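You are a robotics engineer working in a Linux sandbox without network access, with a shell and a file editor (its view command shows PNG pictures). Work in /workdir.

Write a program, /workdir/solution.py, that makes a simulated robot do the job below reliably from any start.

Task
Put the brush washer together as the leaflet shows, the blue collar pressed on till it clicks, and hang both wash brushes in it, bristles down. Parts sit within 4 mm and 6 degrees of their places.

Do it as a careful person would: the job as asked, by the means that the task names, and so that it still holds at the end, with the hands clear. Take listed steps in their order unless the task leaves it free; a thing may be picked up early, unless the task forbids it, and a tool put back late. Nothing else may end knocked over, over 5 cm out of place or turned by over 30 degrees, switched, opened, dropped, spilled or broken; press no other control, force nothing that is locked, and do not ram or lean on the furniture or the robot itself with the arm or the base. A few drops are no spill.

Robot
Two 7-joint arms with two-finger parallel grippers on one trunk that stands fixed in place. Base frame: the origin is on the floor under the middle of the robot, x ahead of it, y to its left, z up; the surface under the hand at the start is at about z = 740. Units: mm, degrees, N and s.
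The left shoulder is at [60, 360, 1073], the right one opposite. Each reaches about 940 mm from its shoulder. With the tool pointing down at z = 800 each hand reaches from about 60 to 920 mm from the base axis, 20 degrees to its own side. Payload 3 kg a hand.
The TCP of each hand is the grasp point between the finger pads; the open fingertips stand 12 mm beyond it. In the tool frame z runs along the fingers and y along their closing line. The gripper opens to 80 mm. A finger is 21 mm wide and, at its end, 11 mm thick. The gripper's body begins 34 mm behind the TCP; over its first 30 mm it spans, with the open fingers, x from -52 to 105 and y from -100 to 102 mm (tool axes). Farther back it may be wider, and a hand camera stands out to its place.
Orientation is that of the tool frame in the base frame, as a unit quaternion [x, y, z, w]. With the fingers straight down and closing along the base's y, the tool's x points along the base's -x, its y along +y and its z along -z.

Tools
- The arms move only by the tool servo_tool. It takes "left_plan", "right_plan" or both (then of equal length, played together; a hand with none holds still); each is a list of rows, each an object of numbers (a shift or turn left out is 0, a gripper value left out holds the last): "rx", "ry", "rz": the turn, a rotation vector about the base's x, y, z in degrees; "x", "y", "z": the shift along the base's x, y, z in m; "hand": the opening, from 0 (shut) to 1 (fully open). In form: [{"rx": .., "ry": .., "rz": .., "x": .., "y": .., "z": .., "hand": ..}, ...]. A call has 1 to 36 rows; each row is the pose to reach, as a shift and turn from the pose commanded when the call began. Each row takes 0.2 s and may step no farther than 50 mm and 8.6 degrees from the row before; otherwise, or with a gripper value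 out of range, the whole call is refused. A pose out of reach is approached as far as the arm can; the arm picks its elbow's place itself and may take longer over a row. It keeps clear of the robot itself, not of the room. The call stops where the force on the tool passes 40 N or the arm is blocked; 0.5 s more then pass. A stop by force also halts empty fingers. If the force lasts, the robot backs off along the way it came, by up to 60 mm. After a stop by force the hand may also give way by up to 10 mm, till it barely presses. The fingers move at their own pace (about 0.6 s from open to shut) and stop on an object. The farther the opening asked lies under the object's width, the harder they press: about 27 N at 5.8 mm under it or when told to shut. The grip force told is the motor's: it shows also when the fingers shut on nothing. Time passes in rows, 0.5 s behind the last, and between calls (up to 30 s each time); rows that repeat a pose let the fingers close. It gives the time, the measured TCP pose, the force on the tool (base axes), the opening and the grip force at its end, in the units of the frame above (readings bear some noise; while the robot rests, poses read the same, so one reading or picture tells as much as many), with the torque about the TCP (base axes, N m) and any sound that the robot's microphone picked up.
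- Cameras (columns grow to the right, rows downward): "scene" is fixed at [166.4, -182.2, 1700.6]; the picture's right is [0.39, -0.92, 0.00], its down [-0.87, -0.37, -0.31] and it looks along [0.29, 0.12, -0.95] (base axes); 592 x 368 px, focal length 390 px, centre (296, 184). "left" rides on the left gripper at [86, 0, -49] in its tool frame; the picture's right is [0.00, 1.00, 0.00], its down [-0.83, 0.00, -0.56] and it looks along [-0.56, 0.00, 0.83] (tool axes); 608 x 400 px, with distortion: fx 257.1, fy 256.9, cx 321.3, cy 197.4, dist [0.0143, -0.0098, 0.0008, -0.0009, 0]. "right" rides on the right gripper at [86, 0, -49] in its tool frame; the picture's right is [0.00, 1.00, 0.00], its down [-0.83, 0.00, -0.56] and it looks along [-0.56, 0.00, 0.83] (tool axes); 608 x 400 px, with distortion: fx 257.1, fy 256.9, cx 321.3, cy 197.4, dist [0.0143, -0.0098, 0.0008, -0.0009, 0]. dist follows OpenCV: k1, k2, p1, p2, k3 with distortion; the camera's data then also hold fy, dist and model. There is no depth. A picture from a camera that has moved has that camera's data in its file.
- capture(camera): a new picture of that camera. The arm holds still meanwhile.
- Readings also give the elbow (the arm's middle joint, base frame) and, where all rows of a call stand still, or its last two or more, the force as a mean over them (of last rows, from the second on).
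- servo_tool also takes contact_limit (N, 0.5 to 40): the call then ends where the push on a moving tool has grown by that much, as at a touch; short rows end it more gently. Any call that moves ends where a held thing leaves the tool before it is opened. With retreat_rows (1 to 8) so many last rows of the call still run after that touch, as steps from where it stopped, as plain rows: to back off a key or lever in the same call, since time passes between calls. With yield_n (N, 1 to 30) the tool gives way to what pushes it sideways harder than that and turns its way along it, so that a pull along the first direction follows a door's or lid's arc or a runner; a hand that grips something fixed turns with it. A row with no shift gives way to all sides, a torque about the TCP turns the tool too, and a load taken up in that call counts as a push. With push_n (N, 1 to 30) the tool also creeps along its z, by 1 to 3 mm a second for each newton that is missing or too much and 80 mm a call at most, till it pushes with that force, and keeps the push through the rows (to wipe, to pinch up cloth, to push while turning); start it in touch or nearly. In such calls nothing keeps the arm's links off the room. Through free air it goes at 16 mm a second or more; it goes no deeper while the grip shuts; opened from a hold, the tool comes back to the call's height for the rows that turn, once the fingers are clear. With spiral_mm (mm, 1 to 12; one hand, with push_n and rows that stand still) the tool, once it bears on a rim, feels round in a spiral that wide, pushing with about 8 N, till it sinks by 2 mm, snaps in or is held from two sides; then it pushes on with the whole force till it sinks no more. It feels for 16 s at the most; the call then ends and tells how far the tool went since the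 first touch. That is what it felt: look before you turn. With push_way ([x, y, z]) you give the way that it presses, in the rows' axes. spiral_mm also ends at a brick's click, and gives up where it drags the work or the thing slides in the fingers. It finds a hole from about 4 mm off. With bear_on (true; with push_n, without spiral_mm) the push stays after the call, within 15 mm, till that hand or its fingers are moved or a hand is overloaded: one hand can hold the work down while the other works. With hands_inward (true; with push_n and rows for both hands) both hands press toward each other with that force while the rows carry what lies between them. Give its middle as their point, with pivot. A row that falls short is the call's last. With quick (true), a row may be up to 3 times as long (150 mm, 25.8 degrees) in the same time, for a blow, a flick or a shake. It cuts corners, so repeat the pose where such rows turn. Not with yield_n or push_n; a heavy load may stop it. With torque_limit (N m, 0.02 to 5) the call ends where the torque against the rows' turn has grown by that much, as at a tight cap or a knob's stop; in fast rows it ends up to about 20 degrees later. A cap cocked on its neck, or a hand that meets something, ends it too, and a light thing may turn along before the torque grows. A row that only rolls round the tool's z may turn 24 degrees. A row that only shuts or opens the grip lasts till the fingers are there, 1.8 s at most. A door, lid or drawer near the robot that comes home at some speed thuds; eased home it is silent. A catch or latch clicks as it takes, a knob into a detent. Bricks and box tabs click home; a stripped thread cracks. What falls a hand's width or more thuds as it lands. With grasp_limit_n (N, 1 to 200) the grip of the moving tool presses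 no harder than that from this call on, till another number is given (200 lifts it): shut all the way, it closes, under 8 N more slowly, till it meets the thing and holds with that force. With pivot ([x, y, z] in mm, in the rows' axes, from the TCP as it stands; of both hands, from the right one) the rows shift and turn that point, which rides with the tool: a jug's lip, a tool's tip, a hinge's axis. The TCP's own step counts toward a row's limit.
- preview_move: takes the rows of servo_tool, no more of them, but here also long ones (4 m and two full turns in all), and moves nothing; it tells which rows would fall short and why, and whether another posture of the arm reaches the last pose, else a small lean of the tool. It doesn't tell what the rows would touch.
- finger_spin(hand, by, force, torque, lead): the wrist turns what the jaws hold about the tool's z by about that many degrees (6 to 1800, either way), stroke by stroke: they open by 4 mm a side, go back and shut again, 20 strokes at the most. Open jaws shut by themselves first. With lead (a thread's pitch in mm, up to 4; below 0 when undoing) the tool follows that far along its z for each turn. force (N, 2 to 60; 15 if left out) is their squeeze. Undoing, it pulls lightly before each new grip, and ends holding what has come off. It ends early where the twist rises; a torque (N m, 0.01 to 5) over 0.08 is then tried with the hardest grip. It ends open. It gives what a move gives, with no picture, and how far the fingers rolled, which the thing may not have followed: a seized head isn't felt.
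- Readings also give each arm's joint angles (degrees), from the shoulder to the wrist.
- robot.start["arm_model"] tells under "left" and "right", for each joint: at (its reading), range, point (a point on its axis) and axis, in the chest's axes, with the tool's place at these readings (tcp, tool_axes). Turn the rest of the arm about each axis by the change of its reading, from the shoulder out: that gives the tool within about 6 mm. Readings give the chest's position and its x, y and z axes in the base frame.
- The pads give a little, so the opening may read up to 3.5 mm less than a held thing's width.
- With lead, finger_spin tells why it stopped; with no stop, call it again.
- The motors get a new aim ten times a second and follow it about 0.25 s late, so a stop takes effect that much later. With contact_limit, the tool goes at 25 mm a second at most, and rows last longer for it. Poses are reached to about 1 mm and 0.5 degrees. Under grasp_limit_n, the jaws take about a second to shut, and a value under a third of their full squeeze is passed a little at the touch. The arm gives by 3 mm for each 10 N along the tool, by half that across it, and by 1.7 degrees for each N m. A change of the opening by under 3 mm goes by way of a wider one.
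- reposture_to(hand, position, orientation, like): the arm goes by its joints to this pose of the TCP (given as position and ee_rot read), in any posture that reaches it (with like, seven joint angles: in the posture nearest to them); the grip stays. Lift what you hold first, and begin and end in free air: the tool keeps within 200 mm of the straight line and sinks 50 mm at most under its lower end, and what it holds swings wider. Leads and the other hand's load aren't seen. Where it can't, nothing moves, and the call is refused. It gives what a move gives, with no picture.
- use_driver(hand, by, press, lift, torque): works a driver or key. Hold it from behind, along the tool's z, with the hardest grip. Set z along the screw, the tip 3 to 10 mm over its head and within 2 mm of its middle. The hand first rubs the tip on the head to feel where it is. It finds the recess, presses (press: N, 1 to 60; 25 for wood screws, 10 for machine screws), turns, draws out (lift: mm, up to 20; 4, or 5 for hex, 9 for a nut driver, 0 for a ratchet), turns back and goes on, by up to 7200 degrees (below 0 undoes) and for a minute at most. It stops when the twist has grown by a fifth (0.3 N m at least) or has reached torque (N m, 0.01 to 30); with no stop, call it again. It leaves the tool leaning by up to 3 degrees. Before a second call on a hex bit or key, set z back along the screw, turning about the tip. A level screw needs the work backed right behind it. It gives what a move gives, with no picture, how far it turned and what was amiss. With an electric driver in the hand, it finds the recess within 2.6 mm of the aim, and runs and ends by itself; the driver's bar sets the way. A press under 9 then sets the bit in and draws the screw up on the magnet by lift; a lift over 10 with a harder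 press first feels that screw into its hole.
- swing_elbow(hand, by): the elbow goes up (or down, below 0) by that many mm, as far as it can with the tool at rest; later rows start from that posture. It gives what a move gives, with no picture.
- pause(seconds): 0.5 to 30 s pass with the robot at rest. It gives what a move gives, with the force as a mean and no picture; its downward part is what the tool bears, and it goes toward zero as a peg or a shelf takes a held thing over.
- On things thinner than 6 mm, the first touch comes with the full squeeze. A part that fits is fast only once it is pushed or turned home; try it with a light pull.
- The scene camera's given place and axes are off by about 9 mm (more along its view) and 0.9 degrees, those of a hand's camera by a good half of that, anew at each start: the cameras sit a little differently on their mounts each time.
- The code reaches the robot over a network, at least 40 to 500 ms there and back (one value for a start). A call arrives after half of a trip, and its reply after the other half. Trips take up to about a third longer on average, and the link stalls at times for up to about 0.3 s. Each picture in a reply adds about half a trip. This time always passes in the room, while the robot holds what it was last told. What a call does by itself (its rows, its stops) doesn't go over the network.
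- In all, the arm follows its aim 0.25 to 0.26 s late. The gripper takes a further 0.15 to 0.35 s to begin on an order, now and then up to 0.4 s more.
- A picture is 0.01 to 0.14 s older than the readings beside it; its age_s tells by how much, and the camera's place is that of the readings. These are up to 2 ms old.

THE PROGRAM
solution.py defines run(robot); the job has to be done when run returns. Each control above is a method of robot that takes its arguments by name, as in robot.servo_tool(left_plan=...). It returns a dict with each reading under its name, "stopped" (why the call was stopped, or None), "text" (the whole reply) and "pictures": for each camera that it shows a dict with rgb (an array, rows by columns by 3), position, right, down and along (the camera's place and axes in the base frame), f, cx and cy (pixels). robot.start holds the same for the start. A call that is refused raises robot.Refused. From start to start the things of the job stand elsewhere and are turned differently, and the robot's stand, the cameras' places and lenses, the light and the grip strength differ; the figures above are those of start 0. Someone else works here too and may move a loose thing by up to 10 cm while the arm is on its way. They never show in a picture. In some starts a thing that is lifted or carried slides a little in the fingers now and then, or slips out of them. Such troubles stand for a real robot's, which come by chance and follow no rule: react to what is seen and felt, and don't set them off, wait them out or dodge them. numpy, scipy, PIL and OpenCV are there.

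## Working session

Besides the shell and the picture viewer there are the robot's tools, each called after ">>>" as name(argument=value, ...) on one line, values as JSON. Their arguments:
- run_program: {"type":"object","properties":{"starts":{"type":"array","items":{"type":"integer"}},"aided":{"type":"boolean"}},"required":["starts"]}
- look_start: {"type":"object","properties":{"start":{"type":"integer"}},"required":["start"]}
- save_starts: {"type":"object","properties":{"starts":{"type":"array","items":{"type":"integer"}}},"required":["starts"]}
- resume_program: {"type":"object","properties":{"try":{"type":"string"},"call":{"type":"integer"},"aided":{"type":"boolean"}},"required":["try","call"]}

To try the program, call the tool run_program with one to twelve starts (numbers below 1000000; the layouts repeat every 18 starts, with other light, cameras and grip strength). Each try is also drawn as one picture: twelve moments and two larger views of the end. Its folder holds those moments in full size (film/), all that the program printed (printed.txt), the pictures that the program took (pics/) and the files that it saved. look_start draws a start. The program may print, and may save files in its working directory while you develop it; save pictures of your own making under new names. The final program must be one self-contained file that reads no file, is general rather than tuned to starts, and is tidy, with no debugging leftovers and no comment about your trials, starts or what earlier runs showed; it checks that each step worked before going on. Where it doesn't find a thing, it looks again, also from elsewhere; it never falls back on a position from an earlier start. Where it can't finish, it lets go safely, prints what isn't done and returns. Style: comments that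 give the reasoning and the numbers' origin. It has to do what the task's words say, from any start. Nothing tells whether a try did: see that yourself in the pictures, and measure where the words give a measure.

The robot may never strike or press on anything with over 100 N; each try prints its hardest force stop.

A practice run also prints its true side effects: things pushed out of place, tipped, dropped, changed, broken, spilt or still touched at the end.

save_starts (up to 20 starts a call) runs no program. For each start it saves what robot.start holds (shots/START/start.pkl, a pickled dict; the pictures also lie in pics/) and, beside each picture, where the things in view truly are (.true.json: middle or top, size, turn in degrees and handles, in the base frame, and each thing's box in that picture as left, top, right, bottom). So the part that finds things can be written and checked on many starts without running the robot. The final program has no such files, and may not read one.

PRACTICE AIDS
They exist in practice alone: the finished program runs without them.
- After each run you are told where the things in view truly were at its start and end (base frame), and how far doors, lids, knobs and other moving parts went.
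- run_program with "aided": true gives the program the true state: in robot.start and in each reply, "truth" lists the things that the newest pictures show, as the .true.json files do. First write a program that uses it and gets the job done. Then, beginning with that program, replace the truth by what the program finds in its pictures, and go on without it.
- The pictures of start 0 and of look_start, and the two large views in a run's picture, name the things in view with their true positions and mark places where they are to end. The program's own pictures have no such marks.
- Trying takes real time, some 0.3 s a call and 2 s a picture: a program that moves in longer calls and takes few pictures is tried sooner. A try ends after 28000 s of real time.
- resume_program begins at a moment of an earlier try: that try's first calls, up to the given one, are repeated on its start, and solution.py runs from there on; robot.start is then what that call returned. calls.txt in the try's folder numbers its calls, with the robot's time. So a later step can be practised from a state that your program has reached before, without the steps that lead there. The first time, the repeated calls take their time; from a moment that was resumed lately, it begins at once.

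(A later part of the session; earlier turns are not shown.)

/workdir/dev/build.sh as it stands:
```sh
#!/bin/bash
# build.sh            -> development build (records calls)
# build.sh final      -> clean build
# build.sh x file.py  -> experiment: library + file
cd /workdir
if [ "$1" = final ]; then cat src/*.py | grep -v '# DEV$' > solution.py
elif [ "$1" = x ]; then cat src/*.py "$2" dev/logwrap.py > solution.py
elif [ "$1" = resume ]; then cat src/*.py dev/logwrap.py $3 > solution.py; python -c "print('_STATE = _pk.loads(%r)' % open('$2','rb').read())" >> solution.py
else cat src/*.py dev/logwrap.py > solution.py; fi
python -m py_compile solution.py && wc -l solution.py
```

```bash
cd /workdir; dev/build.sh
cat > dev/brief.sh <<'EOF'
#!/bin/bash
# setbacks and oddities of runs
for r in "$@"; do echo "== $r"; grep -E "^(survey|sieve|collar|post|hanger|yellow|green|last look):|lost:|short|leant|refused|spiral h|Not done|put together|Error|^calls|on washer|heard (pop|thud|crack)" $r/printed.txt | cut -c1-170; 
awk '/^   held/{s=$0; sub(/.*slid \[/,"",s); sub(/\].*/,"",s); split(s,a," "); if (a[1]^2+a[3]^2>9 || a[5]^2>9) print "   SLID",$2,$4,s}' $r/printed.txt; done
EOF
chmod +x dev/brief.sh
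```

```text
1856 solution.py
```

>>> run_program(starts=[31,32,34,35,19,23])

```text
start 31: the program ran to its end; ended at 252 s after 74 calls; force stops 0; side effects: none; picture: runs/017_start31/film.png
truly, at the start (base frame, mm): washer pot middle [442.0, 88.0, 789.0], turned 86.0 degrees; scrub sieve middle [384.0, 249.0, 790.0], turned -95.0 degrees; square post middle [658.0, 82.0, 764.0], turned -16.0 degrees; brush hanger middle [636.0, -189.0, 753.0], turned 2.0 degrees; green wash brush middle [504.0, -124.0, 765.0], turned -88.0 degrees; yellow wash brush middle [502.0, -59.0, 765.0], turned -88.0 degrees; splash collar middle [690.0, 305.0, 760.0], turned 108.0 degrees; brush washer leaflet middle [888.0, 27.0, 873.0], turned -90.0 degrees; brush washer board middle [548.0, 73.0, 753.0], turned -88.0 degrees
truly, at the end (base frame, mm): washer pot middle [442.0, 88.0, 789.0], turned 86.0 degrees; scrub sieve middle [384.0, 249.0, 790.0], turned -95.0 degrees; square post middle [658.0, 82.0, 764.0], turned -16.0 degrees; brush hanger middle [636.0, -189.0, 753.0], turned 2.0 degrees; green wash brush middle [504.0, -124.0, 765.0], turned -88.0 degrees; yellow wash brush middle [502.0, -59.0, 765.0], turned -88.0 degrees; splash collar middle [690.0, 305.0, 760.0], turned 108.0 degrees
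 -1.] x [ 0.87 -0.5   0.  ]
sieve: the right arm has no clear way
!! setback at call 39 [('left', None, 79.6, array([ 319.9,  440.5, 1089.8])), ('right', None, 79.9, array([ 290.1, -560.2, 1090.7]))] {'sieve'}
-- call 39 clock 138.4 cpu 75 []
   spot sieve 0.89 (array([390.11, 245.83, 759.61]), array([-0.2 ,  0.13,  0.97]))
   seated sieve [164.61  64.07 -15.03] tilt 13.8
   plan sieve right cost 2.8 grip at [ 0.  0. 77.] along [ 0.  0. -1.] x [-0.5  -0.87  0.  ]
sieve: the right arm has no clear way
!! setback at call 46 [('left', None, 79.6, array([ 320.4,  440.3, 1089.3])), ('right', None, 79.9, array([ 290.1, -560.2, 1090.7]))] {'sieve'}
-- call 46 clock 161.9 cpu 85 []
   spot sieve 0.87 (array([389.95, 245.62, 760.64]), array([-0.2 ,  0.13,  0.97]))
   seated sieve [164.39  64.22 -14.  ] tilt 13.8
   plan sieve right cost 2.8 grip at [ 0.  0. 77.] along [ 0.  0. -1.] x [ 1. -0.  0.]
sieve: the right arm has no clear way
!! setback at call 53 [('left', None, 79.6, array([ 320.4,  440.4, 1089.6])), ('right', None, 79.9, array([ 290.1, -560.2, 1090.7]))] {'sieve'}
-- call 53 clock 185.5 cpu 96 []
   spot sieve 0.87 (array([390.22, 245.87, 759.56]), array([-0.2 ,  0.14,  0.97]))
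   seated sieve [164.66  63.97 -15.08] tilt 13.9
   plan sieve right cost 2.9 grip at [ 0.  0. 77.] along [ 0.  0. -1.] x [-0.87 -0.5   0.  ]
sieve: the right arm has no clear way
!! setback at call 60 [('left', None, 79.6, array([ 319.4,  439.8, 1089.9])), ('right', None, 79.9, array([ 290.1, -560.2, 1090.7]))] {'sieve'}
-- call 60 clock 208.6 cpu 106 []
   spot sieve 0.89 (array([390.16, 245.69, 759.94]), array([-0.2 ,  0.13,  0.97]))
   seated sieve [164.47  64.02 -14.69] tilt 13.8
   plan sieve right cost 2.9 grip at [ 0.  0. 77.] along [ 0.  0. -1.] x [0.87 0.5  0.  ]
sieve: the right arm has no clear way
!! setback at call 67 [('left', None, 79.6, array([ 320.7,  439.5, 1090. ])), ('right', None, 79.9, array([ 290.1, -560.2, 1090.7]))] {'sieve'}
-- call 67 clock 229.1 cpu 114 []
   spot sieve 0.89 (array([390.  , 245.63, 760.26]), array([-0.2 ,  0.13,  0.97]))
   seated sieve [164.41  64.17 -14.38] tilt 13.8
   plan sieve right cost 3.0 grip at [ 0.  0. 77.] along [ 0.  0. -1.] x [-1.  0.  0.]
sieve: the right arm has no clear way
!! setback at call 74 [('left', None, 79.6, array([ 320.1,  439. , 1090.1])), ('right', None, 79.9, array([ 290.1, -560.2, 1090.7]))] {'sieve'}
Not done: sieve, collar, post, hanger, yellow, green, last look.
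calls 75 pictures 31 real 418 cpu 123

start 32: the program ran to its end; ended at 621 s after 232 calls; force stops 0; side effects: none; picture: runs/017_start32/film.png
truly, at the start (base frame, mm): washer pot middle [509.0, 47.0, 789.0], turned -50.0 degrees; scrub sieve middle [581.0, 297.0, 790.0], turned -122.0 degrees; square post middle [713.0, 57.0, 764.0], turned 0.0 degrees; brush hanger middle [595.0, -175.0, 764.0], turned 3.0 degrees; green wash brush middle [537.0, -129.0, 765.0], turned -95.0 degrees; yellow wash brush middle [542.0, -64.0, 765.0], turned -95.0 degrees; splash collar middle [742.0, 205.0, 763.0], turned 131.0 degrees; brush washer board middle [603.0, 62.0, 753.0], turned -95.0 degrees
truly, at the end (base frame, mm): washer pot middle [509.0, 47.0, 789.0], turned -50.0 degrees; scrub sieve middle [500.0, 56.0, 805.0], turned 158.0 degrees; square post middle [541.0, 10.0, 831.0], turned 130.0 degrees; brush hanger middle [515.0, 41.0, 886.0], turned -50.0 degrees; green wash brush middle [491.0, 70.0, 878.0], turned -17.0 degrees; yellow wash brush middle [513.0, 43.0, 879.0], turned -3.0 degrees; splash collar middle [502.0, 56.0, 832.0], turned 109.0 degrees
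pot 0.74 slid [ 0.56 -0.62  0.    0.23 -1.4   1.02] off [ 2.61  1.39  0.06  1.19 -1.3   0.01] [0.66 0.52 0.79 0.72]
   in place yellow 0.75
   seated yellow [ 0.51  0.09 -1.03] tilt 1.9
-- call 195 clock 516.2 cpu 173 ['sieve', 'collar', 'post', 'hanger', 'yellow']
   plan green left cost 5.0 grip at [ -3.5   0.  121. ] along [ 0.84  0.   -0.54] x [-0.54  0.   -0.84]
      follow left [ 16.  42.  38. 112. -92.  42. -66.] [ 41.  36.   9. 112. -79.  27. -67.] (1.1418019498457241, 0.4161609818118319) False
   there green 0.83 moved 1.2 [-0.82 -0.3  -0.79  0.12  0.16 -0.  ]
   there green 0.81 moved 1.0 [ 0.7  -0.08  0.43 -0.04 -0.5   0.  ]
   gap 13.1 miss [ 0.23  0.27  0.78 -0.15  0.48 -0.11] [-0.07  0.13  0.03]
   watcher cost 2.1 [ 163.9  -163.9    93.65] own [ 0.01 -1.   -0.  ] [  18.7   24.2    6.4   99.9   30.4   71.4 -123.9]
   held green score 0.68 pot 0.75 slid [ 0.09 -0.45  0.62 -0.01  0.85  0.21] off [ -0.02  -2.53 137.71   0.13   0.8   -0.  ] [0.72 0.72 0.54 0.69]
-- call 207 clock 560.7 cpu 192 ['sieve', 'collar', 'post', 'hanger', 'yellow']
   held green score 0.67 pot 0.77 slid [ 0.54 -0.24 -0.51  0.07 -0.5   0.02] off [ -1.18   0.54 105.91  -0.2    0.11   0.  ] [0.76 0.65 0.75 0.71]
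   held green score 0.68 pot 0.76 slid [-0.04  0.05 -0.43 -0.07 -0.17  0.09] off [  0.05  -0.3  102.72   0.2   -0.49   0.  ] [0.76 0.65 0.8  0.72]
   hover h 101.9 off [ 0.39 -0.47  0.   -0.16 -0.13 -0.  ] F [ 0.03 -0.06 -0.13] tq [ 0.01 -0.01  0.04] gap 13.1 {}
   lowered h -1.4 off [-1.25  1.72  0.    0.31  0.12 -0.  ] F [-1.09  1.28  3.64] tq [-0.04  0.    0.  ] gap 13.1 {'stopped in row 9 (left hand)': "the force on the tool changed by as much as was asked; the commanded pose now lies on the row's line, as far along as the tool got"}
   held green score 0.61 pot 0.75 slid [ 0.31  0.03 -0.37  0.03  0.76 -0.06] off [-2.55  0.98  0.37  0.24  0.88 -0.  ] [0.65 0.   0.65 0.72]
   in place green 0.75
   seated green [-0.05  1.28 -2.  ] tilt 1.1
-- call 221 clock 586.7 cpu 194 ['sieve', 'collar', 'post', 'hanger', 'yellow', 'green']
   in place collar 0.83
   seated collar [ 0.09 -0.11 -0.75] tilt 0.1
   in place post 0.86
   seated post [-0.27  0.16  0.01] tilt 0.5
   in place hanger 0.80
   seated hanger [-0.77  0.1  -1.12] tilt 1.7
   in place yellow 0.79
   seated yellow [-0.52 -0.04 -1.24] tilt 1.9
   in place green 0.84
   seated green [-0.85  0.26 -1.87] tilt 1.8
The brush washer is put together, with both brushes in it.
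calls 233 pictures 97 real 1035 cpu 202

start 34: the program ran to its end; ended at 533 s after 226 calls; force stops 0; side effects: none; picture: runs/017_start34/film.png
truly, at the start (base frame, mm): washer pot middle [605.0, 11.0, 789.0], turned 41.0 degrees; scrub sieve middle [547.0, 184.0, 793.0], turned -156.0 degrees; square post middle [715.0, -20.0, 764.0], turned -85.0 degrees; brush hanger middle [770.0, -144.0, 761.0], turned -81.0 degrees; green wash brush middle [539.0, -206.0, 765.0], turned -95.0 degrees; yellow wash brush middle [545.0, -142.0, 765.0], turned -95.0 degrees; splash collar middle [668.0, 245.0, 760.0], turned -95.0 degrees; brush washer board middle [605.0, -16.0, 753.0], turned -95.0 degrees; brush washer leaflet middle [925.0, 5.0, 873.0], turned -84.0 degrees
truly, at the end (base frame, mm): washer pot middle [604.0, 11.0, 789.0], turned 41.0 degrees; scrub sieve middle [597.0, 3.0, 805.0], turned 177.0 degrees; square post middle [641.0, 43.0, 831.0], turned 131.0 degrees; brush hanger middle [611.0, 16.0, 886.0], turned 41.0 degrees; green wash brush middle [583.0, -8.0, 878.0], turned 156.0 degrees; yellow wash brush middle [608.0, 13.0, 879.0], turned 177.0 degrees; splash collar middle [596.0, 3.0, 832.0], turned -140.0 degrees
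 cost 5.8 grip at [ -3.5   0.  121. ] along [ 0.84  0.   -0.54] x [-0.54  0.   -0.84]
      follow right [  46.   20.  -27.  139. -136.    9.  -17.] [  11.   17.    6.  142. -127.   17.  -34.] (1.5572741473315677, 0.2734108348956311) False
   there green 0.82 moved 1.6 [-1.26  0.58 -0.8   0.04  0.34 -0.  ]
   there green 0.77 moved 0.9 [ 0.89 -0.13  0.23 -0.08 -0.47  0.  ]
   gap 13.0 miss [ 0.15 -0.78  0.82  0.11  0.25 -0.31] [ 0.2   1.11 -0.03]
      follow right [ -12.   10.   40.  123.   77.   38. -115.] [  20.    8.    7.  123.   81.   42. -116.] (0.6956624898764001, 0.2511159361524859) False
   watcher cost 1.8 [-268.68   71.99  112.38] own [ 0.16  0.99 -0.  ] [ 28.   -6.7  27.6 143.5 -61.7  45.5  60.8]
   held green score 0.77 pot 0.67 slid [ 0.4   0.08 -0.05  0.13 -3.13 -0.24] off [  6.31   0.48 138.09  -0.12  -2.86  -0.  ] [0.82 0.71 0.76 0.77]
-- call 197 clock 478.6 cpu 191 ['sieve', 'collar', 'post', 'hanger', 'yellow']
   held green score 0.78 pot 0.71 slid [ 1.34  0.12  1.51 -0.01  0.18 -0.03] off [ -1.26  -1.1  103.53  -0.09  -0.03  -0.  ] [0.79 0.71 0.79 0.75]
   held green score 0.77 pot 0.71 slid [-0.04  0.09 -0.15 -0.   -0.05 -0.03] off [  0.57   0.87 101.57  -0.12  -0.07  -0.  ] [0.81 0.7  0.81 0.75]
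   held green score 0.78 pot 0.68 slid [ 0.05 -0.11 -0.04  0.02  0.1   0.02] off [  0.18  -1.11 103.54  -0.11   0.03   0.  ] [0.8  0.71 0.81 0.77]
   hover h 101.9 off [-0.21  0.04  0.   -0.11  0.03  0.  ] F [-0.27  0.01 -0.24] tq [ 0.01  0.01 -0.01] gap 13.0 {}
   lowered h -1.9 off [-0.44  0.24  0.    0.29 -0.05  0.  ] F [-0.22 -0.47  2.48] tq [ 0.01  0.03 -0.07] gap 13.0 {}
   held green score 0.73 pot 0.72 slid [ 0.03 -0.15  0.45  0.04 -0.03  0.01] off [ 0.55  0.27  0.48  0.28 -0.07  0.  ] [0.68 0.67 0.74 0.75]
   in place green 0.78
   seated green [-1.03 -0.34 -1.6 ] tilt 1.4
-- call 214 clock 478.6 cpu 194 ['sieve', 'collar', 'post', 'hanger', 'yellow', 'green']
      follow left [ 73.   7. -53. 131.  42.  40. -90.] [ 16.   4.   4. 132.  35.  37. -85.] (1.1093456280857492, 0.15277483714214993) False
   in place collar 0.80
   seated collar [ 0.08  0.14 -0.06] tilt 0.2
   in place post 0.76
   seated post [-0.35  0.03  0.  ] tilt 0.4
   in place hanger 0.77
   seated hanger [-0.73 -0.15 -0.56] tilt 1.8
   in place yellow 0.82
   seated yellow [-1.51 -0.39 -0.55] tilt 1.6
   in place green 0.82
   seated green [-0.71 -0.08 -1.37] tilt 1.6
The brush washer is put together, with both brushes in it.
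calls 227 pictures 97 real 929 cpu 201

start 35: the program ran to its end; ended at 829 s after 312 calls; force stops 0; side effects: none; picture: runs/017_start35/film.png
truly, at the start (base frame, mm): washer pot middle [562.0, 20.0, 789.0], turned -168.0 degrees; scrub sieve middle [404.0, 132.0, 783.0], turned 1.0 degrees; square post middle [700.0, 58.0, 764.0], turned 54.0 degrees; brush hanger middle [723.0, -135.0, 764.0], turned 93.0 degrees; green wash brush middle [536.0, -139.0, 765.0], turned -91.0 degrees; yellow wash brush middle [537.0, -74.0, 765.0], turned -91.0 degrees; splash collar middle [707.0, 271.0, 763.0], turned -17.0 degrees; brush washer board middle [590.0, 55.0, 753.0], turned -91.0 degrees
truly, at the end (base frame, mm): washer pot middle [562.0, 20.0, 789.0], turned -168.0 degrees; scrub sieve middle [573.0, 23.0, 805.0], turned -76.0 degrees; square post middle [514.0, 11.0, 831.0], turned 102.0 degrees; brush hanger middle [554.0, 19.0, 886.0], turned -168.0 degrees; green wash brush middle [591.0, 27.0, 878.0], turned -64.0 degrees; yellow wash brush middle [558.0, 19.0, 879.0], turned -63.0 degrees; splash collar middle [573.0, 23.0, 832.0], turned -37.0 degrees
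: "the force on the tool changed by as much as was asked; the commanded pose now lies on the row's line, as far along as the tool got"}
   held yellow score 0.67 pot 0.77 slid [ 0.52  0.23 -0.11  0.06 -0.17 -0.22] off [-0.78 -0.01  0.32 -0.11 -0.13 -0.  ] [0.63 0.66 0.81 0.74]
   in place yellow 0.78
   seated yellow [-0.32 -0.2  -0.56] tilt 1.6
-- call 277 clock 722.2 cpu 198 ['sieve', 'collar', 'post', 'hanger', 'yellow']
   plan green left cost 5.0 grip at [ -5.   0. 121.] along [ 0.84  0.   -0.54] x [-0.54  0.   -0.84]
      follow right [  6. -60. -38. 154. -33.  81. -10.] [-24. -48. -15. 156. -12.  71. -30.] (1.3928388277185, 0.2562340885738364) False
   there green 0.81 moved 1.4 [-0.42  0.75  1.06  0.03  0.12 -0.  ]
   there green 0.77 moved 0.5 [ 0.1  -0.21  0.01 -0.   -0.18  0.  ]
   gap 13.2 miss [-0.46 -1.06  1.13 -0.24  0.54 -0.11] [-0.1   0.77 -0.1 ]
      follow left [ -11.   31.   35.   93.   37.   81. -118.] [  12.   27.    6.   92.   49.   88. -125.] (0.6335938155943636, 0.2595765362929354) False
   watcher cost 1.7 [ 139.08 -240.89  112.38] own [-0.62 -0.79 -0.  ] [  12.3   30.1   -0.5   87.5   32.8   76.8 -120.1]
   held green score 0.81 pot 0.69 slid [ 0.28  0.95 -0.05 -0.21 -0.01 -0.22] off [  0.08   0.51 138.93  -0.34   0.02   0.  ] [0.78 0.79 0.77 0.8 ]
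-- call 290 clock 764.1 cpu 212 ['sieve', 'collar', 'post', 'hanger', 'yellow']
   held green score 0.82 pot 0.69 slid [ 0.46  0.34 -0.04 -0.09 -0.04 -0.04] off [ -0.26  -0.02 106.04   0.18   0.08  -0.  ] [0.8  0.79 0.72 0.78]
   hover h 102.5 off [-0.31  0.2   0.    0.18  0.08 -0.  ] F [-0.12  0.24 -0.44] tq [ 0.04 -0.03 -0.01] gap 13.2 {}
   lowered h -1.5 off [ 0.12  0.63  0.   -0.19 -0.09 -0.  ] F [-0.23  0.45  4.04] tq [-0.02  0.05  0.01] gap 13.1 {}
   held green score 0.60 pot 0.67 slid [-1.1  -0.13 -0.34 -0.05  0.01  0.13] off [ 0.64  0.06  3.46 -0.05 -0.08 -0.  ] [0.61 0.52 0.76 0.77]
   in place green 0.74
   seated green [-1.44 -1.11 -2.5 ] tilt 1.7
-- call 301 clock 790.8 cpu 214 ['sieve', 'collar', 'post', 'hanger', 'yellow', 'green']
   in place collar 0.74
   seated collar [ 0.08 -0.07 -0.27] tilt 0.3
   in place post 0.70
   seated post [-0.51 -0.01  0.01] tilt 0.6
   in place hanger 0.72
   seated hanger [-0.93  0.15 -0.57] tilt 1.8
   in place yellow 0.81
   seated yellow [-1.63 -0.21 -0.56] tilt 1.8
   in place green 0.80
   seated green [-1.6  -0.98 -1.44] tilt 1.8
The brush washer is put together, with both brushes in it.
calls 313 pictures 132 real 1383 cpu 220

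start 19: the program ran to its end; ended at 571 s after 228 calls; force stops 0; side effects: none; picture: runs/017_start19/film.png
truly, at the start (base frame, mm): washer pot middle [659.0, 124.0, 789.0], turned 92.0 degrees; scrub sieve middle [612.0, 327.0, 789.0], turned 94.0 degrees; square post middle [765.0, 95.0, 764.0], turned -94.0 degrees; brush hanger middle [539.0, 13.0, 764.0], turned 168.0 degrees; green wash brush middle [606.0, -106.0, 765.0], turned -90.0 degrees; yellow wash brush middle [606.0, -41.0, 765.0], turned -90.0 degrees; splash collar middle [794.0, 318.0, 761.0], turned -34.0 degrees; brush washer board middle [655.0, 90.0, 753.0], turned -90.0 degrees; brush washer leaflet middle [958.0, 18.0, 873.0], turned -93.0 degrees
truly, at the end (base frame, mm): washer pot middle [658.0, 124.0, 789.0], turned 92.0 degrees; scrub sieve middle [659.0, 113.0, 805.0], turned 35.0 degrees; square post middle [657.0, 173.0, 831.0], turned 2.0 degrees; brush hanger middle [658.0, 132.0, 886.0], turned 92.0 degrees; green wash brush middle [659.0, 94.0, 878.0], turned 91.0 degrees; yellow wash brush middle [658.0, 129.0, 879.0], turned 157.0 degrees; splash collar middle [659.0, 113.0, 832.0], turned -52.0 degrees
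 120 ['sieve', 'collar', 'post', 'hanger', 'yellow']
   plan green left cost 5.5 grip at [ -3.5   0.  121. ] along [ 0.91 -0.   -0.41] x [ 0.41 -0.    0.91]
   there green 0.76 moved 0.6 [ 0.53 -0.24  0.11 -0.03 -0.31 -0.  ]
   there green 0.80 moved 1.2 [-0.94  0.16 -0.77  0.06  0.25  0.  ]
   gap 13.1 miss [ 0.66  0.03 -0.14  0.01  0.21 -0.16] [0.09 0.34 0.07]
   watcher cost 2.8 [ 242.58 -242.58  138.6 ] own [ 0.62  0.79 -0.  ] [   3.6   66.9   17.1   29.1   29.    88.2 -152.9]
   held green score 0.57 pot 0.63 slid [ 0.06  0.51  0.64 -0.17  0.76 -0.04] off [  1.5   -0.86 138.09  -0.06  -0.63  -0.  ] [0.57 0.71 0.67 0.78]
-- call 196 clock 475.2 cpu 136 ['sieve', 'collar', 'post', 'hanger', 'yellow']
   held green score 0.58 pot 0.58 slid [ 0.34 -0.08  0.5   0.1  -0.42  0.16] off [ -0.68   0.76 106.23   0.24   0.5   -0.  ] [0.36 0.78 0.72 0.76]
   held green score 0.58 pot 0.58 slid [ 0.24 -0.28 -0.3   0.22  0.04  0.25] off [  0.28   0.96 102.45   0.44  -0.23   0.  ] [0.36 0.78 0.73 0.75]
   held green score 0.58 pot 0.56 slid [-0.25 -0.19 -0.1   0.16  0.04  0.19] off [  0.17   0.15 102.39  -0.04  -0.09  -0.  ] [0.29 0.79 0.72 0.75]
   hover h 102.2 off [ 1.48 -0.23  0.   -0.04 -0.09 -0.  ] F [ 0.36 -0.05 -0.36] tq [-0.01  0.01  0.03] gap 13.0 {}
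   lowered h -1.0 off [-1.23  1.87  0.    0.3   0.03 -0.  ] F [0.46 2.25 2.15] tq [0.09 0.   0.01] gap 13.0 {}
   held green score 0.63 pot 0.61 slid [ 0.03  0.04  0.11 -0.05 -0.14 -0.08] off [-0.73  0.88  0.54  0.21  0.17 -0.  ] [0.41 0.69 0.59 0.76]
   in place green 0.77
   seated green [-1.47  1.37 -3.77] tilt 1.5
green: the green is not seen in its place
!! setback at call 213 [('left', None, 25.8, array([627.7,  53.1, 924.4])), ('right', None, 80.0, array([ 815.8,  -99.8, 1018.8]))] {'green'}
-- call 213 clock 524.9 cpu 150 ['sieve', 'collar', 'post', 'hanger', 'yellow']
   in place green 0.76
   seated green [-2.37  0.86 -1.64] tilt 1.6
   seated green [-2.37  0.86 -1.64] tilt 1.6
-- call 220 clock 547.6 cpu 154 ['sieve', 'collar', 'post', 'hanger', 'yellow', 'green']
   in place collar 0.73
   seated collar [-0.14  0.15 -0.73] tilt 0.6
   in place post 0.64
   seated post [-0.54 -0.19  0.  ] tilt 0.6
   in place hanger 0.73
   seated hanger [-0.99 -0.02 -1.09] tilt 1.8
   in place yellow 0.75
   seated yellow [-1.4  -0.2  -0.86] tilt 1.6
   in place green 0.73
   seated green [-2.21  1.05 -1.71] tilt 1.7
The brush washer is put together, with both brushes in it.
calls 229 pictures 102 real 1031 cpu 159

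start 23: the program ran to its end; ended at 534 s after 210 calls; force stops 0; side effects: none; picture: runs/017_start23/film.png
truly, at the start (base frame, mm): washer pot middle [521.0, 91.0, 789.0], turned -66.0 degrees; scrub sieve middle [419.0, 306.0, 785.0], turned -149.0 degrees; square post middle [702.0, 83.0, 764.0], turned -10.0 degrees; brush hanger middle [793.0, 26.0, 753.0], turned -86.0 degrees; green wash brush middle [541.0, -117.0, 765.0], turned -90.0 degrees; yellow wash brush middle [542.0, -52.0, 765.0], turned -90.0 degrees; splash collar middle [703.0, 332.0, 761.0], turned 65.0 degrees; brush washer board middle [592.0, 78.0, 753.0], turned -90.0 degrees
truly, at the end (base frame, mm): washer pot middle [521.0, 91.0, 789.0], turned -66.0 degrees; scrub sieve middle [516.0, 102.0, 805.0], turned -158.0 degrees; square post middle [542.0, 46.0, 831.0], turned 114.0 degrees; brush hanger middle [525.0, 84.0, 886.0], turned -66.0 degrees; green wash brush middle [510.0, 118.0, 878.0], turned -34.0 degrees; yellow wash brush middle [523.0, 86.0, 879.0], turned -20.0 degrees; splash collar middle [517.0, 101.0, 832.0], turned -2.0 degrees
and)': "the force on the tool changed by as much as was asked; the commanded pose now lies on the row's line, as far along as the tool got"}
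   held yellow score 0.64 pot 0.73 slid [-0.04  0.    0.71 -0.09  0.16  0.11] off [-0.09  0.9  -0.08  0.3   0.02 -0.  ] [0.62 0.51 0.72 0.73]
   in place yellow 0.75
   seated yellow [ 0.48  1.99 -0.77] tilt 1.2
-- call 174 clock 433.0 cpu 140 ['sieve', 'collar', 'post', 'hanger', 'yellow']
   plan green left cost 4.6 grip at [ -3.5   0.  121. ] along [ 0.84  0.   -0.54] x [-0.54  0.   -0.84]
   there green 0.82 moved 1.5 [-1.18 -0.66 -0.63  0.05  0.44  0.  ]
   there green 0.77 moved 1.2 [ 0.71  0.25 -0.28 -0.01 -0.57 -0.  ]
   gap 12.9 miss [ 0.41 -0.12  0.25  0.19 -0.16  0.08] [-0.04  0.01  0.11]
   watcher cost 2.0 [ 115.9  -200.74   93.65] own [-0.28 -0.96 -0.  ] [  21.3   21.3    6.2  105.8   37.    60.5 -113.9]
   held green score 0.72 pot 0.73 slid [ 0.65 -0.65  0.01  0.11 -0.05  0.17] off [ -1.31  -0.9  136.94  -0.25   0.16   0.  ] [0.76 0.73 0.74 0.71]
-- call 186 clock 471.5 cpu 155 ['sieve', 'collar', 'post', 'hanger', 'yellow']
   held green score 0.70 pot 0.74 slid [-0.06 -0.29  0.84  0.02  0.5   0.1 ] off [  0.27   1.2  107.16   0.53   0.32  -0.  ] [0.74 0.64 0.77 0.7 ]
   held green score 0.67 pot 0.73 slid [-0.09  0.04 -0.02  0.03 -0.02 -0.07] off [  0.44   0.47 103.02  -0.22   0.1    0.  ] [0.74 0.58 0.77 0.71]
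   hover h 101.8 off [ 0.11 -0.57  0.   -0.22  0.1   0.  ] F [-0.09  0.01 -0.43] tq [-0.02  0.    0.01] gap 12.9 {}
   lowered h -2.5 off [-0.65 -0.23  0.    0.42  0.   -0.  ] F [0.43 0.09 3.1 ] tq [-0.03  0.    0.02] gap 12.9 {}
   held green score 0.58 pot 0.72 slid [-0.2   0.15 -1.09 -0.03  1.02 -0.04] off [-3.62  0.49  0.5   0.41  1.02 -0.  ] [0.59 0.11 0.6  0.69]
   in place green 0.77
   seated green [ 0.03  0.78 -1.43] tilt 1.0
-- call 200 clock 503.5 cpu 162 ['sieve', 'collar', 'post', 'hanger', 'yellow', 'green']
      follow left [ -3. -26.  42. 153.  18.  38.  18.] [ 27. -20.  10. 154.  -4.  36.  34.] (0.8346999533881242, 0.20776483215393754) False
   in place collar 0.78
   seated collar [ 0.06 -0.1  -0.65] tilt 0.3
   in place post 0.72
   seated post [-0.38  0.23  0.01] tilt 0.6
   in place hanger 0.79
   seated hanger [-0.85  0.28 -1.15] tilt 1.7
   in place yellow 0.81
   seated yellow [-1.36 -0.34 -1.4 ] tilt 2.0
   in place green 0.86
   seated green [-1.47  0.1  -2.05] tilt 1.8
The brush washer is put together, with both brushes in it.
calls 211 pictures 91 real 956 cpu 168
```

```bash
cd /workdir; dev/brief.sh runs/017_start{32,34,35,19,23}; grep -l hardest runs/017*/printed.txt; sed -n 1,18p runs/017_start31/printed.txt | cut -c1-170
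```

```text
== runs/017_start32
yellow: the hand touched something on its way to the yellow
yellow: the hand touched something on its way to the yellow
The brush washer is put together, with both brushes in it.
calls 233 pictures 97 real 1035 cpu 202
== runs/017_start34
      lost: stopped in row 10 (left hand): the held thing left the tool; the commanded pose is now the measured one 0.0 [594.7   1.5 944.3] {'stopped in row 10 (left hand
sieve: the sieve has slipped out of the fingers
   on washer sieve 0.35 [-2.2   0.48 52.98  1.5  -2.6   0.09]
hanger: the hanger is not where it was
The brush washer is put together, with both brushes in it.
calls 227 pictures 97 real 929 cpu 201
   SLID post 0.67  2.59  0.35  1.89 -0.13 -4.58  0.15
   SLID green 0.77  0.4   0.08 -0.05  0.13 -3.13 -0.24
== runs/017_start35
   spiral h 31.3 off [-3.12  0.09 -0.   -0.42 -0.   -1.07] F [-0.48  0.51  7.52] tq [0.18 0.16 0.03] gap 9.3 {'the left tool went since the first touch': [2.7, 0.1, -1.6]
   after spiral h 31.5 off [-3.52 -0.23 -0.   -0.33  0.02 -0.04] F [ 1.1  0.2 -0.9] tq [-0.04  0.03 -0.03] gap 9.0 {'stopped in row 2 (left hand)': "the force on the tool
   spiral h -7.7 off [-1.12  9.5   0.    3.3   0.64  0.08] F [-0.37 -0.33  4.22] tq [-0.02 -0.03  0.  ] gap 9.0 {'the left tool went since the first touch': [1.2, -4.2, -
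   after spiral h -3.2 off [-1.25  9.53  0.    3.24  0.74 -0.02] F [0.2 0.4 0.4] tq [0.   0.02 0.  ] gap 9.0 {}
      heard thud
post: the post is not seen in its place
   on washer post 0.18 [  4.88  -1.24   2.66 -10.21 -10.45  -0.02]
      lost: stopped in row 4 (right hand): the held thing left the tool; the commanded pose is now the measured one 0.2 [400.7   8.1 800.3] {'stopped in row 4 (right hand
post: the post has slipped out of the fingers
post: the hand touched something on its way to the post
      lost: stopped in row 8 (right hand): the held thing left the tool; the commanded pose is now the measured one 0.0 [645.7 -40.4 893.6] {'stopped in row 8 (right hand
hanger: the hanger has slipped out of the fingers
yellow: the hand touched something on its way to the yellow
The brush washer is put together, with both brushes in it.
calls 313 pictures 132 real 1383 cpu 220
   SLID post 0.78  3.61  0.04  0.45  0.12 -0.44  0.17
== runs/017_start19
   spiral h 32.0 off [ 2.24  1.27  0.    0.71  0.03 -1.08] F [-0.31 -0.5   7.54] tq [ 0.16  0.21 -0.01] gap 9.2 {'the right tool went since the first touch': [2.4, 0.8, -
   after spiral h 32.0 off [ 2.23 -1.72  0.    0.19  0.28 -0.19] F [-0.1  0.   1.5] tq [0.02 0.03 0.  ] gap 9.2 {'stopped in row 2 (right hand)': "the force on the tool c
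   spiral h 0.4 off [ 1.12 -2.5   0.   -0.34 -0.98 -0.08] F [-0.36  0.21  5.59] tq [ 0.05 -0.01 -0.01] gap 9.2 {'the right tool went since the first touch': [-0.5, -2.1, 
   after spiral h 0.4 off [ 1.03 -2.1   0.   -0.4  -0.98  0.02] F [ 0.8 -0.7  0.2] tq [-0.06 -0.03 -0.02] gap 9.2 {'stopped in row 3 (right hand)': "the force on the tool
green: the green is not seen in its place
The brush washer is put together, with both brushes in it.
calls 229 pictures 102 real 1031 cpu 159
   SLID post 0.69 -2.7   0.13  2.44 -0.1  -0.17 -0.16
   SLID post 0.72  3.02  0.05 -1.65 -0.22  0.33 -0.39
== runs/017_start23
sieve: the sieve is not to be made out in the fingers
sieve: the sieve is not to be made out in the fingers
The brush washer is put together, with both brushes in it.
calls 211 pictures 91 real 956 cpu 168
-- call 0 clock 0.0 cpu 1 []
      follow right [ 59.   6. -14. 143.  45.  19. -76.] [ 33.   6.  12. 144.  39.  17. -72.] (1.8638361909937808, 0.41193691859876347) False
calibrated 0.68 [array([-3.66, -4.9 , -3.06,  0.02,  0.03, -0.06]), array([-3.57,  2.25, -9.17,  0.33,  0.12,  0.03])] [441.16  76.72 751.15] [548.64  73.59 749.94]
   spot collar 0.71 (array([690.48, 305.92, 759.2 ]), array([0.11, 0.13, 0.99]))
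   spot hanger 0.81 (array([ 636.35, -188.65,  745.38]), array([0., 0., 1.]))
   spot yellow 0.74 (array([486.34, -58.71, 765.19]), array([-1.  , -0.03,  0.  ]))
   spot green 0.78 (array([ 488.25, -123.97,  764.76]), array([-1.  , -0.03,  0.  ]))
   spot sieve 0.80 (array([389.92, 246.11, 760.25]), array([-0.2 ,  0.13,  0.97]))
   spot post 0.72 (array([658.81,  81.72, 763.2 ]), array([-0.03,  1.  ,  0.  ]))
-- call 23 clock 36.9 cpu 48 []
   plan sieve right cost 2.5 grip at [ 0.  0. 77.] along [ 0.  0. -1.] x [-0. -1.  0.]
sieve: the right arm has no clear way
!! setback at call 23 [('left', None, 79.6, array([ 320.7,  440.5, 1089.2])), ('right', None, 79.9, array([ 568.5,  -93.5, 1006.3]))] {'sieve'}
-- call 23 clock 36.9 cpu 54 []
      follow left [  1. -40.  39. 163.  29.  54.  64.] [ 26. -34.  11. 165.   7.  49.  81.] (1.1012452338652436, 0.1074734708434024) False
   spot sieve 0.88 (array([390.04, 245.68, 760.17]), array([-0.2 ,  0.14,  0.97]))
   seated sieve [164.45  64.14 -14.47] tilt 13.8
   plan sieve right cost 2.8 grip at [ 0.  0. 77.] along [ 0.  0. -1.] x [ 0.5  -0.87  0.  ]
```

```bash
cd /workdir; sed -n '/plan post/,/not seen in its place/p' runs/017_start35/printed.txt | cut -c1-200 | head -60; echo; sed -n '/plan post/,/seated post/p' runs/017_start19/printed.txt | cut -c1-200 | head -40
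```

```text
   plan post left cost 5.2 grip at [ 5.  0. 86.] along [-0.87  0.   -0.48] x [-0.48  0.    0.87]
   there post 0.77 moved 2.0 [-0.64  0.76 -0.16  0.54  1.11  0.01]
   there post 0.44 moved 1.0 [ 0.08  0.   -0.93 -0.08 -0.07  0.  ]
   gap 9.6 miss [ 1.06 -0.01  0.44 -0.22 -0.09 -0.22] [-0.04 -0.11 -0.03]
   watcher cost 1.3 [  71.99 -268.68  112.38] own [ 0.97  0.24 -0.  ] [  23.4   13.5  -10.6  126.7   47.9   52.8 -126.3]
   held post score 0.78 pot 0.69 slid [ 3.61  0.04  0.45  0.12 -0.44  0.17] off [-0.07  0.09 76.8  -0.25 -0.28  0.09] [0.2  0.8  0.45 0.71]
-- call 82 clock 224.4 cpu 91 ['sieve', 'collar']
   held post score 0.69 pot 0.71 slid [-2.24  0.05  0.65 -0.22  0.37 -0.38] off [-0.75  0.65 38.61  0.49  0.48  0.05] [0.08 0.71 0.66 0.69]
   held post score 0.69 pot 0.72 slid [ 0.08 -0.    0.45  0.14 -0.59  0.23] off [ 1.32 -0.42 36.74 -0.26 -0.73  0.11] [0.01 0.71 0.64 0.71]
   held post score 0.67 pot 0.72 slid [-0.11 -0.08 -0.26  0.17  0.61  0.35] off [-0.8  -0.19 36.9  -0.17  0.5   0.02] [0.14 0.69 0.67 0.7 ]
   hover h 37.0 off [-0.41 -0.58 -0.   -0.47  0.12  0.03] F [-0.1  -0.14 -0.53] tq [-0.02 -0.02  0.01] gap 9.6 {}
   lowered h 33.5 off [-0.88 -0.42 -0.   -0.4   0.17  0.14] F [ 0.6 -0.8  0.4] tq [ 0.01 -0.05  0.04] gap 9.6 {'stopped in row 2 (left hand)': "the force on the tool changed by as much as was asked; t
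   held post score 0.62 pot 0.71 slid [-0.27 -0.08 -0.41  0.24 -0.84  0.41] off [ 1.65 -1.11 40.72 -0.5  -1.02  0.08] [0.08 0.7  0.68 0.66]
   held post score 0.73 pot 0.72 slid [ 0.37 -0.17  0.8   0.46  0.27  0.86] off [-0.5  -1.33 37.39 -0.76  0.43 -0.15] [0.   0.75 0.57 0.7 ]
   held post score 0.63 pot 0.72 slid [-0.04 -0.1  -0.07  0.3  -0.56  0.49] off [ 1.1  -1.58 36.56 -0.46 -0.63 -0.15] [0.03 0.75 0.68 0.72]
   hover h 37.5 off [-0.5  -0.18 -0.   -0.04 -0.   -0.22] F [ 0.14  0.13 -0.39] tq [-0.01  0.04  0.05] gap 9.6 {}
   lowered h 33.1 off [-0.48 -0.08 -0.   -0.04 -0.   -0.22] F [-1.2 -1.1  0.6] tq [ 0.02  0.01 -0.02] gap 9.6 {'stopped in row 2 (left hand)': "the force on the tool changed by as much as was asked; t
   spiral h 31.3 off [-3.12  0.09 -0.   -0.42 -0.   -1.07] F [-0.48  0.51  7.52] tq [0.18 0.16 0.03] gap 9.3 {'the left tool went since the first touch': [2.7, 0.1, -1.6]}
   after spiral h 31.5 off [-3.52 -0.23 -0.   -0.33  0.02 -0.04] F [ 1.1  0.2 -0.9] tq [-0.04  0.03 -0.03] gap 9.0 {'stopped in row 2 (left hand)': "the force on the tool changed by as much as was ask
   held post score 0.71 pot 0.71 slid [ 1.6  -0.16 -1.49  0.68 -1.11  1.16] off [-1.03 -2.59 33.57 -1.68 -1.09  0.06] [0.53 0.74 0.49 0.73]
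   held post score 0.68 pot 0.71 slid [-0.26 -0.2   0.19  0.53 -0.42  0.98] off [-0.24 -1.16 40.67 -0.96 -0.28 -0.07] [0.41 0.74 0.51 0.72]
   held post score 0.68 pot 0.70 slid [ 0.17  0.23 -0.13  0.79 -0.1   1.56] off [ 0.8  -2.23 37.23 -1.51 -0.24 -0.08] [0.34 0.79 0.53 0.68]
   held post score 0.73 pot 0.70 slid [-0.31 -0.15  0.33 -0.07  0.04 -0.19] off [-0.63  0.21 36.79  0.12  0.15  0.47] [0.34 0.86 0.63 0.68]
   hover h 36.8 off [-0.58  0.34 -0.    0.16  0.12 -0.11] F [-0.09  0.19 -0.34] tq [-0.01  0.01  0.03] gap 9.0 {}
   lowered h 33.1 off [-0.16  0.29  0.    0.13  0.11  0.04] F [0.7 0.  0.1] tq [-0.02  0.    0.  ] gap 9.0 {'stopped in row 2 (left hand)': "the force on the tool changed by as much as was asked; the 
   spiral h -7.7 off [-1.12  9.5   0.    3.3   0.64  0.08] F [-0.37 -0.33  4.22] tq [-0.02 -0.03  0.  ] gap 9.0 {'the left tool went since the first touch': [1.2, -4.2, -40.5], 'stopped in row 3 (left
   after spiral h -3.2 off [-1.25  9.53  0.    3.24  0.74 -0.02] F [0.2 0.4 0.4] tq [0.   0.02 0.  ] gap 9.0 {}
   held post score 0.62 pot 0.67 slid [ 1.58 -0.28 -1.55 -0.08 -1.18 -0.52] off [ 0.82  9.77 -1.23  3.74 -0.45 -0.05] [0.28 0.71 0.48 0.68]
      heard thud
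   in place post 0.02
post: the post is not seen in its place
   plan post right cost 5.5 grip at [  5.  -0. 120.] along [-0.84  0.   -0.54] x [ 0.54 -0.   -0.84]
   there post 0.74 moved 1.8 [ 0.45  0.47 -1.17 -0.25 -0.57  0.05]
   there post 0.72 moved 1.1 [-0.6  -0.12  0.85 -0.01  0.47  0.05]
   gap 9.4 miss [-0.87  0.45  0.16  0.26  0.19  0.04] [-0.06  0.1  -0.14]
      lost: stopped in row 4 (right hand): the held thing left the tool; the commanded pose is now the measured one 0.2 [400.7   8.1 800.3] {'stopped in row 4 (right hand)': 'the held thing left the t
post: the post has slipped out of the fingers
!! setback at call 153 [('left', None, 79.7, array([ 320.1,  440.3, 1089.6])), ('right', None, 0.2, array([400.7,   8.1, 800.3]))] {'post'}
-- call 154 clock 375.3 cpu 128 ['sieve', 'collar']
   spot post 0.81 (array([443.79, -24.64, 755.32]), array([-0.77,  0.64,  0.  ]))
   seated post [ 75.55  19.86 -74.96] tilt 89.8
   plan post right cost 5.4 grip at [  5.  -0. 120.] along [-0.84  0.   -0.54] x [ 0.54 -0.   -0.84]
   there post 0.73 moved 0.6 [ 0.2   0.11 -0.36 -0.04 -0.29  0.06]
   there post 0.71 moved 2.3 [ 0.51  0.73  1.99  0.18 -0.7   0.05]
post: the hand touched something on its way to the post
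!! setback at call 166 [('left', None, 79.7, array([ 320.1,  440.3, 1089.6])), ('right', None, 25.7, array([402.1,   9.5, 759.8]))] {'post'}
-- call 167 clock 375.3 cpu 138 ['sieve', 'collar']
   spot post 0.81 (array([442.98, -24.22, 755.5 ]), array([-0.77,  0.64, -0.  ]))
   seated post [ 76.26  19.28 -74.79] tilt 90.0
   plan post right cost 6.4 grip at [  7.  -0. 120.] along [-0.91  0.   -0.41] x [ 0.41 -0.   -0.91]
   there post 0.73 moved 1.1 [ 0.26  0.3   0.76 -0.11 -0.32  0.06]
   there post 0.74 moved 0.6 [ 0.05 -0.39  0.44 -0.12 -0.19  0.08]
   gap 9.4 miss [ 0.96  0.2   0.34  0.26 -0.15 -0.11] [ 0.01 -0.02 -0.07]
   watcher cost 3.5 [ 59.99 223.9   93.65] own [-0.2   0.98 -0.  ] [ 13.3  30.7  -1.  104.7  37.6  76.5 -85.5]
   held post score 0.85 pot 0.59 slid [-0.39 -0.65  0.2   0.11 -0.12 -0.43] off [ 0.46  0.94 74.51  0.44  0.16 -0.4 ] [0.87 0.88 0.   0.56]
-- call 184 clock 487.6 cpu 152 ['sieve', 'collar']
   held post score 0.81 pot 0.58 slid [ 2.06 -0.25 -0.51 -0.09 -0.67  0.03] off [-1.54 -0.61 39.9  -0.04  0.69  0.19] [0.85 0.79 0.   0.55]
   held post score 0.64 pot 0.60 slid [ 0.03 -0.   -0.24 -0.05 -0.02 -0.06] off [-0.27  0.57 36.7   0.14 -0.03  0.92] [0.88 0.76 0.   0.57]
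   hover h 37.6 off [-0.52 -0.61  0.   -0.34  0.27 -0.01] F [-0.08 -0.05 -0.08] tq [-0.01 -0.03 -0.03] gap 9.4 {}
   lowered h -1.1 off [-0.17  0.77 -0.    0.03 -0.17  0.02] F [-1.5   1.12  4.14] tq [0.04 0.04 0.  ] gap 9.4 {'stopped in row 6 (right hand)': "the force on the tool changed by as much as was asked; 

   plan post right cost 7.6 grip at [ -7.   0. 120.] along [ 0.87 -0.   -0.48] x [ 0.48 -0.    0.87]
   there post 0.82 moved 1.1 [-0.27  0.61  0.8   0.22  0.04 -0.03]
   there post 0.85 moved 1.9 [ 0.08 -0.13 -1.48 -0.12 -0.55 -0.03]
   gap 9.2 miss [ 0.82  0.26 -0.4   0.05 -0.63  0.16] [-0.04  0.04 -0.16]
      follow right [ 77.  48. -43.  90. -57.  18. -74.] [ 41.  40.   6.  87. -92.  40. -66.] (1.3732633884520067, 0.3428868061323553) False
      follow left [  19.   26.  -30.  110.   53.   65. -130.] [  -6.   23.   -2.  112.   42.   58. -124.] (1.9328149167902935, 0.25647652947791155) False
   watcher cost 1.3 [  0.   278.16 112.38] own [ 1.    0.08 -0.  ] [  -5.2   22.8   -2.3  112.3   41.8   57.6 -124.4]
   held post score 0.69 pot 0.62 slid [-2.7   0.13  2.44 -0.1  -0.17 -0.16] off [-0.85 -1.06 70.23 -0.05  0.36 -0.03] [0.54 0.76 0.71 0.62]
-- call 87 clock 236.3 cpu 85 ['sieve', 'collar']
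   held post score 0.72 pot 0.65 slid [ 3.02  0.05 -1.65 -0.22  0.33 -0.39] off [ 1.75 -1.02 44.46 -0.56 -0.32  0.07] [0.46 0.78 0.63 0.64]
   held post score 0.74 pot 0.66 slid [ 0.06  0.01 -0.   -0.1  -0.11 -0.16] off [ 0.67 -1.01 37.74 -0.07  0.13  0.02] [0.48 0.81 0.66 0.63]
   held post score 0.76 pot 0.63 slid [ 0.36 -0.06 -0.09 -0.07 -0.11 -0.13] off [-0.32 -0.41 36.99 -0.32  0.24 -0.06] [0.66 0.76 0.7  0.62]
   hover h 36.8 off [ 0.58  0.56  0.    0.13 -0.18  0.07] F [ 0.19  0.34 -0.11] tq [0.   0.01 0.04] gap 9.1 {}
   lowered h 33.9 off [ 0.64 -0.55  0.    0.13 -0.18  0.07] F [-0.7  0.4  1.1] tq [ 0.02 -0.03  0.04] gap 9.1 {'stopped in row 2 (right hand)': "the force on the tool changed by as much as was asked; 
   held post score 0.67 pot 0.64 slid [-2.14  0.02  0.89 -0.21  0.15 -0.36] off [-0.02  1.58 38.37 -0.29 -0.33  0.07] [0.44 0.82 0.59 0.61]
   held post score 0.67 pot 0.63 slid [ 0.23 -0.06 -0.21 -0.01 -0.04 -0.02] off [-0.28 -1.18 37.72 -0.24  0.13  0.  ] [0.61 0.79 0.48 0.57]
   held post score 0.70 pot 0.64 slid [ 0.54 -0.06  0.1  -0.04 -0.   -0.08] off [-0.18 -0.43 37.84 -0.34  0.13  0.04] [0.63 0.83 0.66 0.62]
   hover h 36.9 off [0.35 0.55 0.   0.17 0.02 0.07] F [-0.03  0.19 -0.38] tq [ 0.02  0.   -0.02] gap 9.1 {}
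   lowered h 32.4 off [ 0.23 -0.25  0.    0.17  0.02  0.07] F [ 1.1 -0.9  0.9] tq [ 0.06 -0.02  0.02] gap 9.1 {'stopped in row 2 (right hand)': "the force on the tool changed by as much as was asked; 
   spiral h 32.0 off [ 2.24  1.27  0.    0.71  0.03 -1.08] F [-0.31 -0.5   7.54] tq [ 0.16  0.21 -0.01] gap 9.2 {'the right tool went since the first touch': [2.4, 0.8, -0.4]}
   after spiral h 32.0 off [ 2.23 -1.72  0.    0.19  0.28 -0.19] F [-0.1  0.   1.5] tq [0.02 0.03 0.  ] gap 9.2 {'stopped in row 2 (right hand)': "the force on the tool changed by as much as was asked
   held post score 0.78 pot 0.63 slid [-0.64 -0.15  0.37  0.34 -0.52  0.63] off [ 1.22  0.15 31.24  0.91  0.8  -0.25] [0.48 0.8  0.49 0.6 ]
   held post score 0.76 pot 0.65 slid [ 1.5  -0.16 -1.11 -0.11 -0.07 -0.21] off [-1.03  0.73 44.17 -0.12  0.06  0.03] [0.64 0.76 0.6  0.62]
   held post score 0.73 pot 0.63 slid [ 1.21 -0.05 -0.72  0.2   0.12  0.36] off [ 0.44 -0.02 37.29  0.29 -0.06  0.02] [0.44 0.8  0.57 0.58]
   hover h 37.3 off [-0.55  0.11 -0.    0.29 -0.06  0.02] F [-0.07  0.2  -0.52] tq [0.   0.01 0.05] gap 9.2 {}
   lowered h 34.7 off [-0.32  0.9   0.    0.25 -0.06 -0.14] F [ 0.   0.4 -0.2] tq [-0.01  0.    0.  ] gap 9.2 {'stopped in row 2 (right hand)': "the force on the tool changed by as much as was asked; 
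   spiral h 0.4 off [ 1.12 -2.5   0.   -0.34 -0.98 -0.08] F [-0.36  0.21  5.59] tq [ 0.05 -0.01 -0.01] gap 9.2 {'the right tool went since the first touch': [-0.5, -2.1, -34.1], 'stopped in row 3 (rig
   after spiral h 0.4 off [ 1.03 -2.1   0.   -0.4  -0.98  0.02] F [ 0.8 -0.7  0.2] tq [-0.06 -0.03 -0.02] gap 9.2 {'stopped in row 3 (right hand)': "the force on the tool changed by as much as was ask
   held post score 0.62 pot 0.65 slid [-1.61  0.11  0.94 -0.31 -0.18 -0.53] off [ 0.79 -3.15 -1.45 -1.01 -0.79 -0.09] [0.44 0.75 0.8  0.67]
   in place post 0.76
   seated post [ 0.06 -0.27 -0.84] tilt 0.3
```

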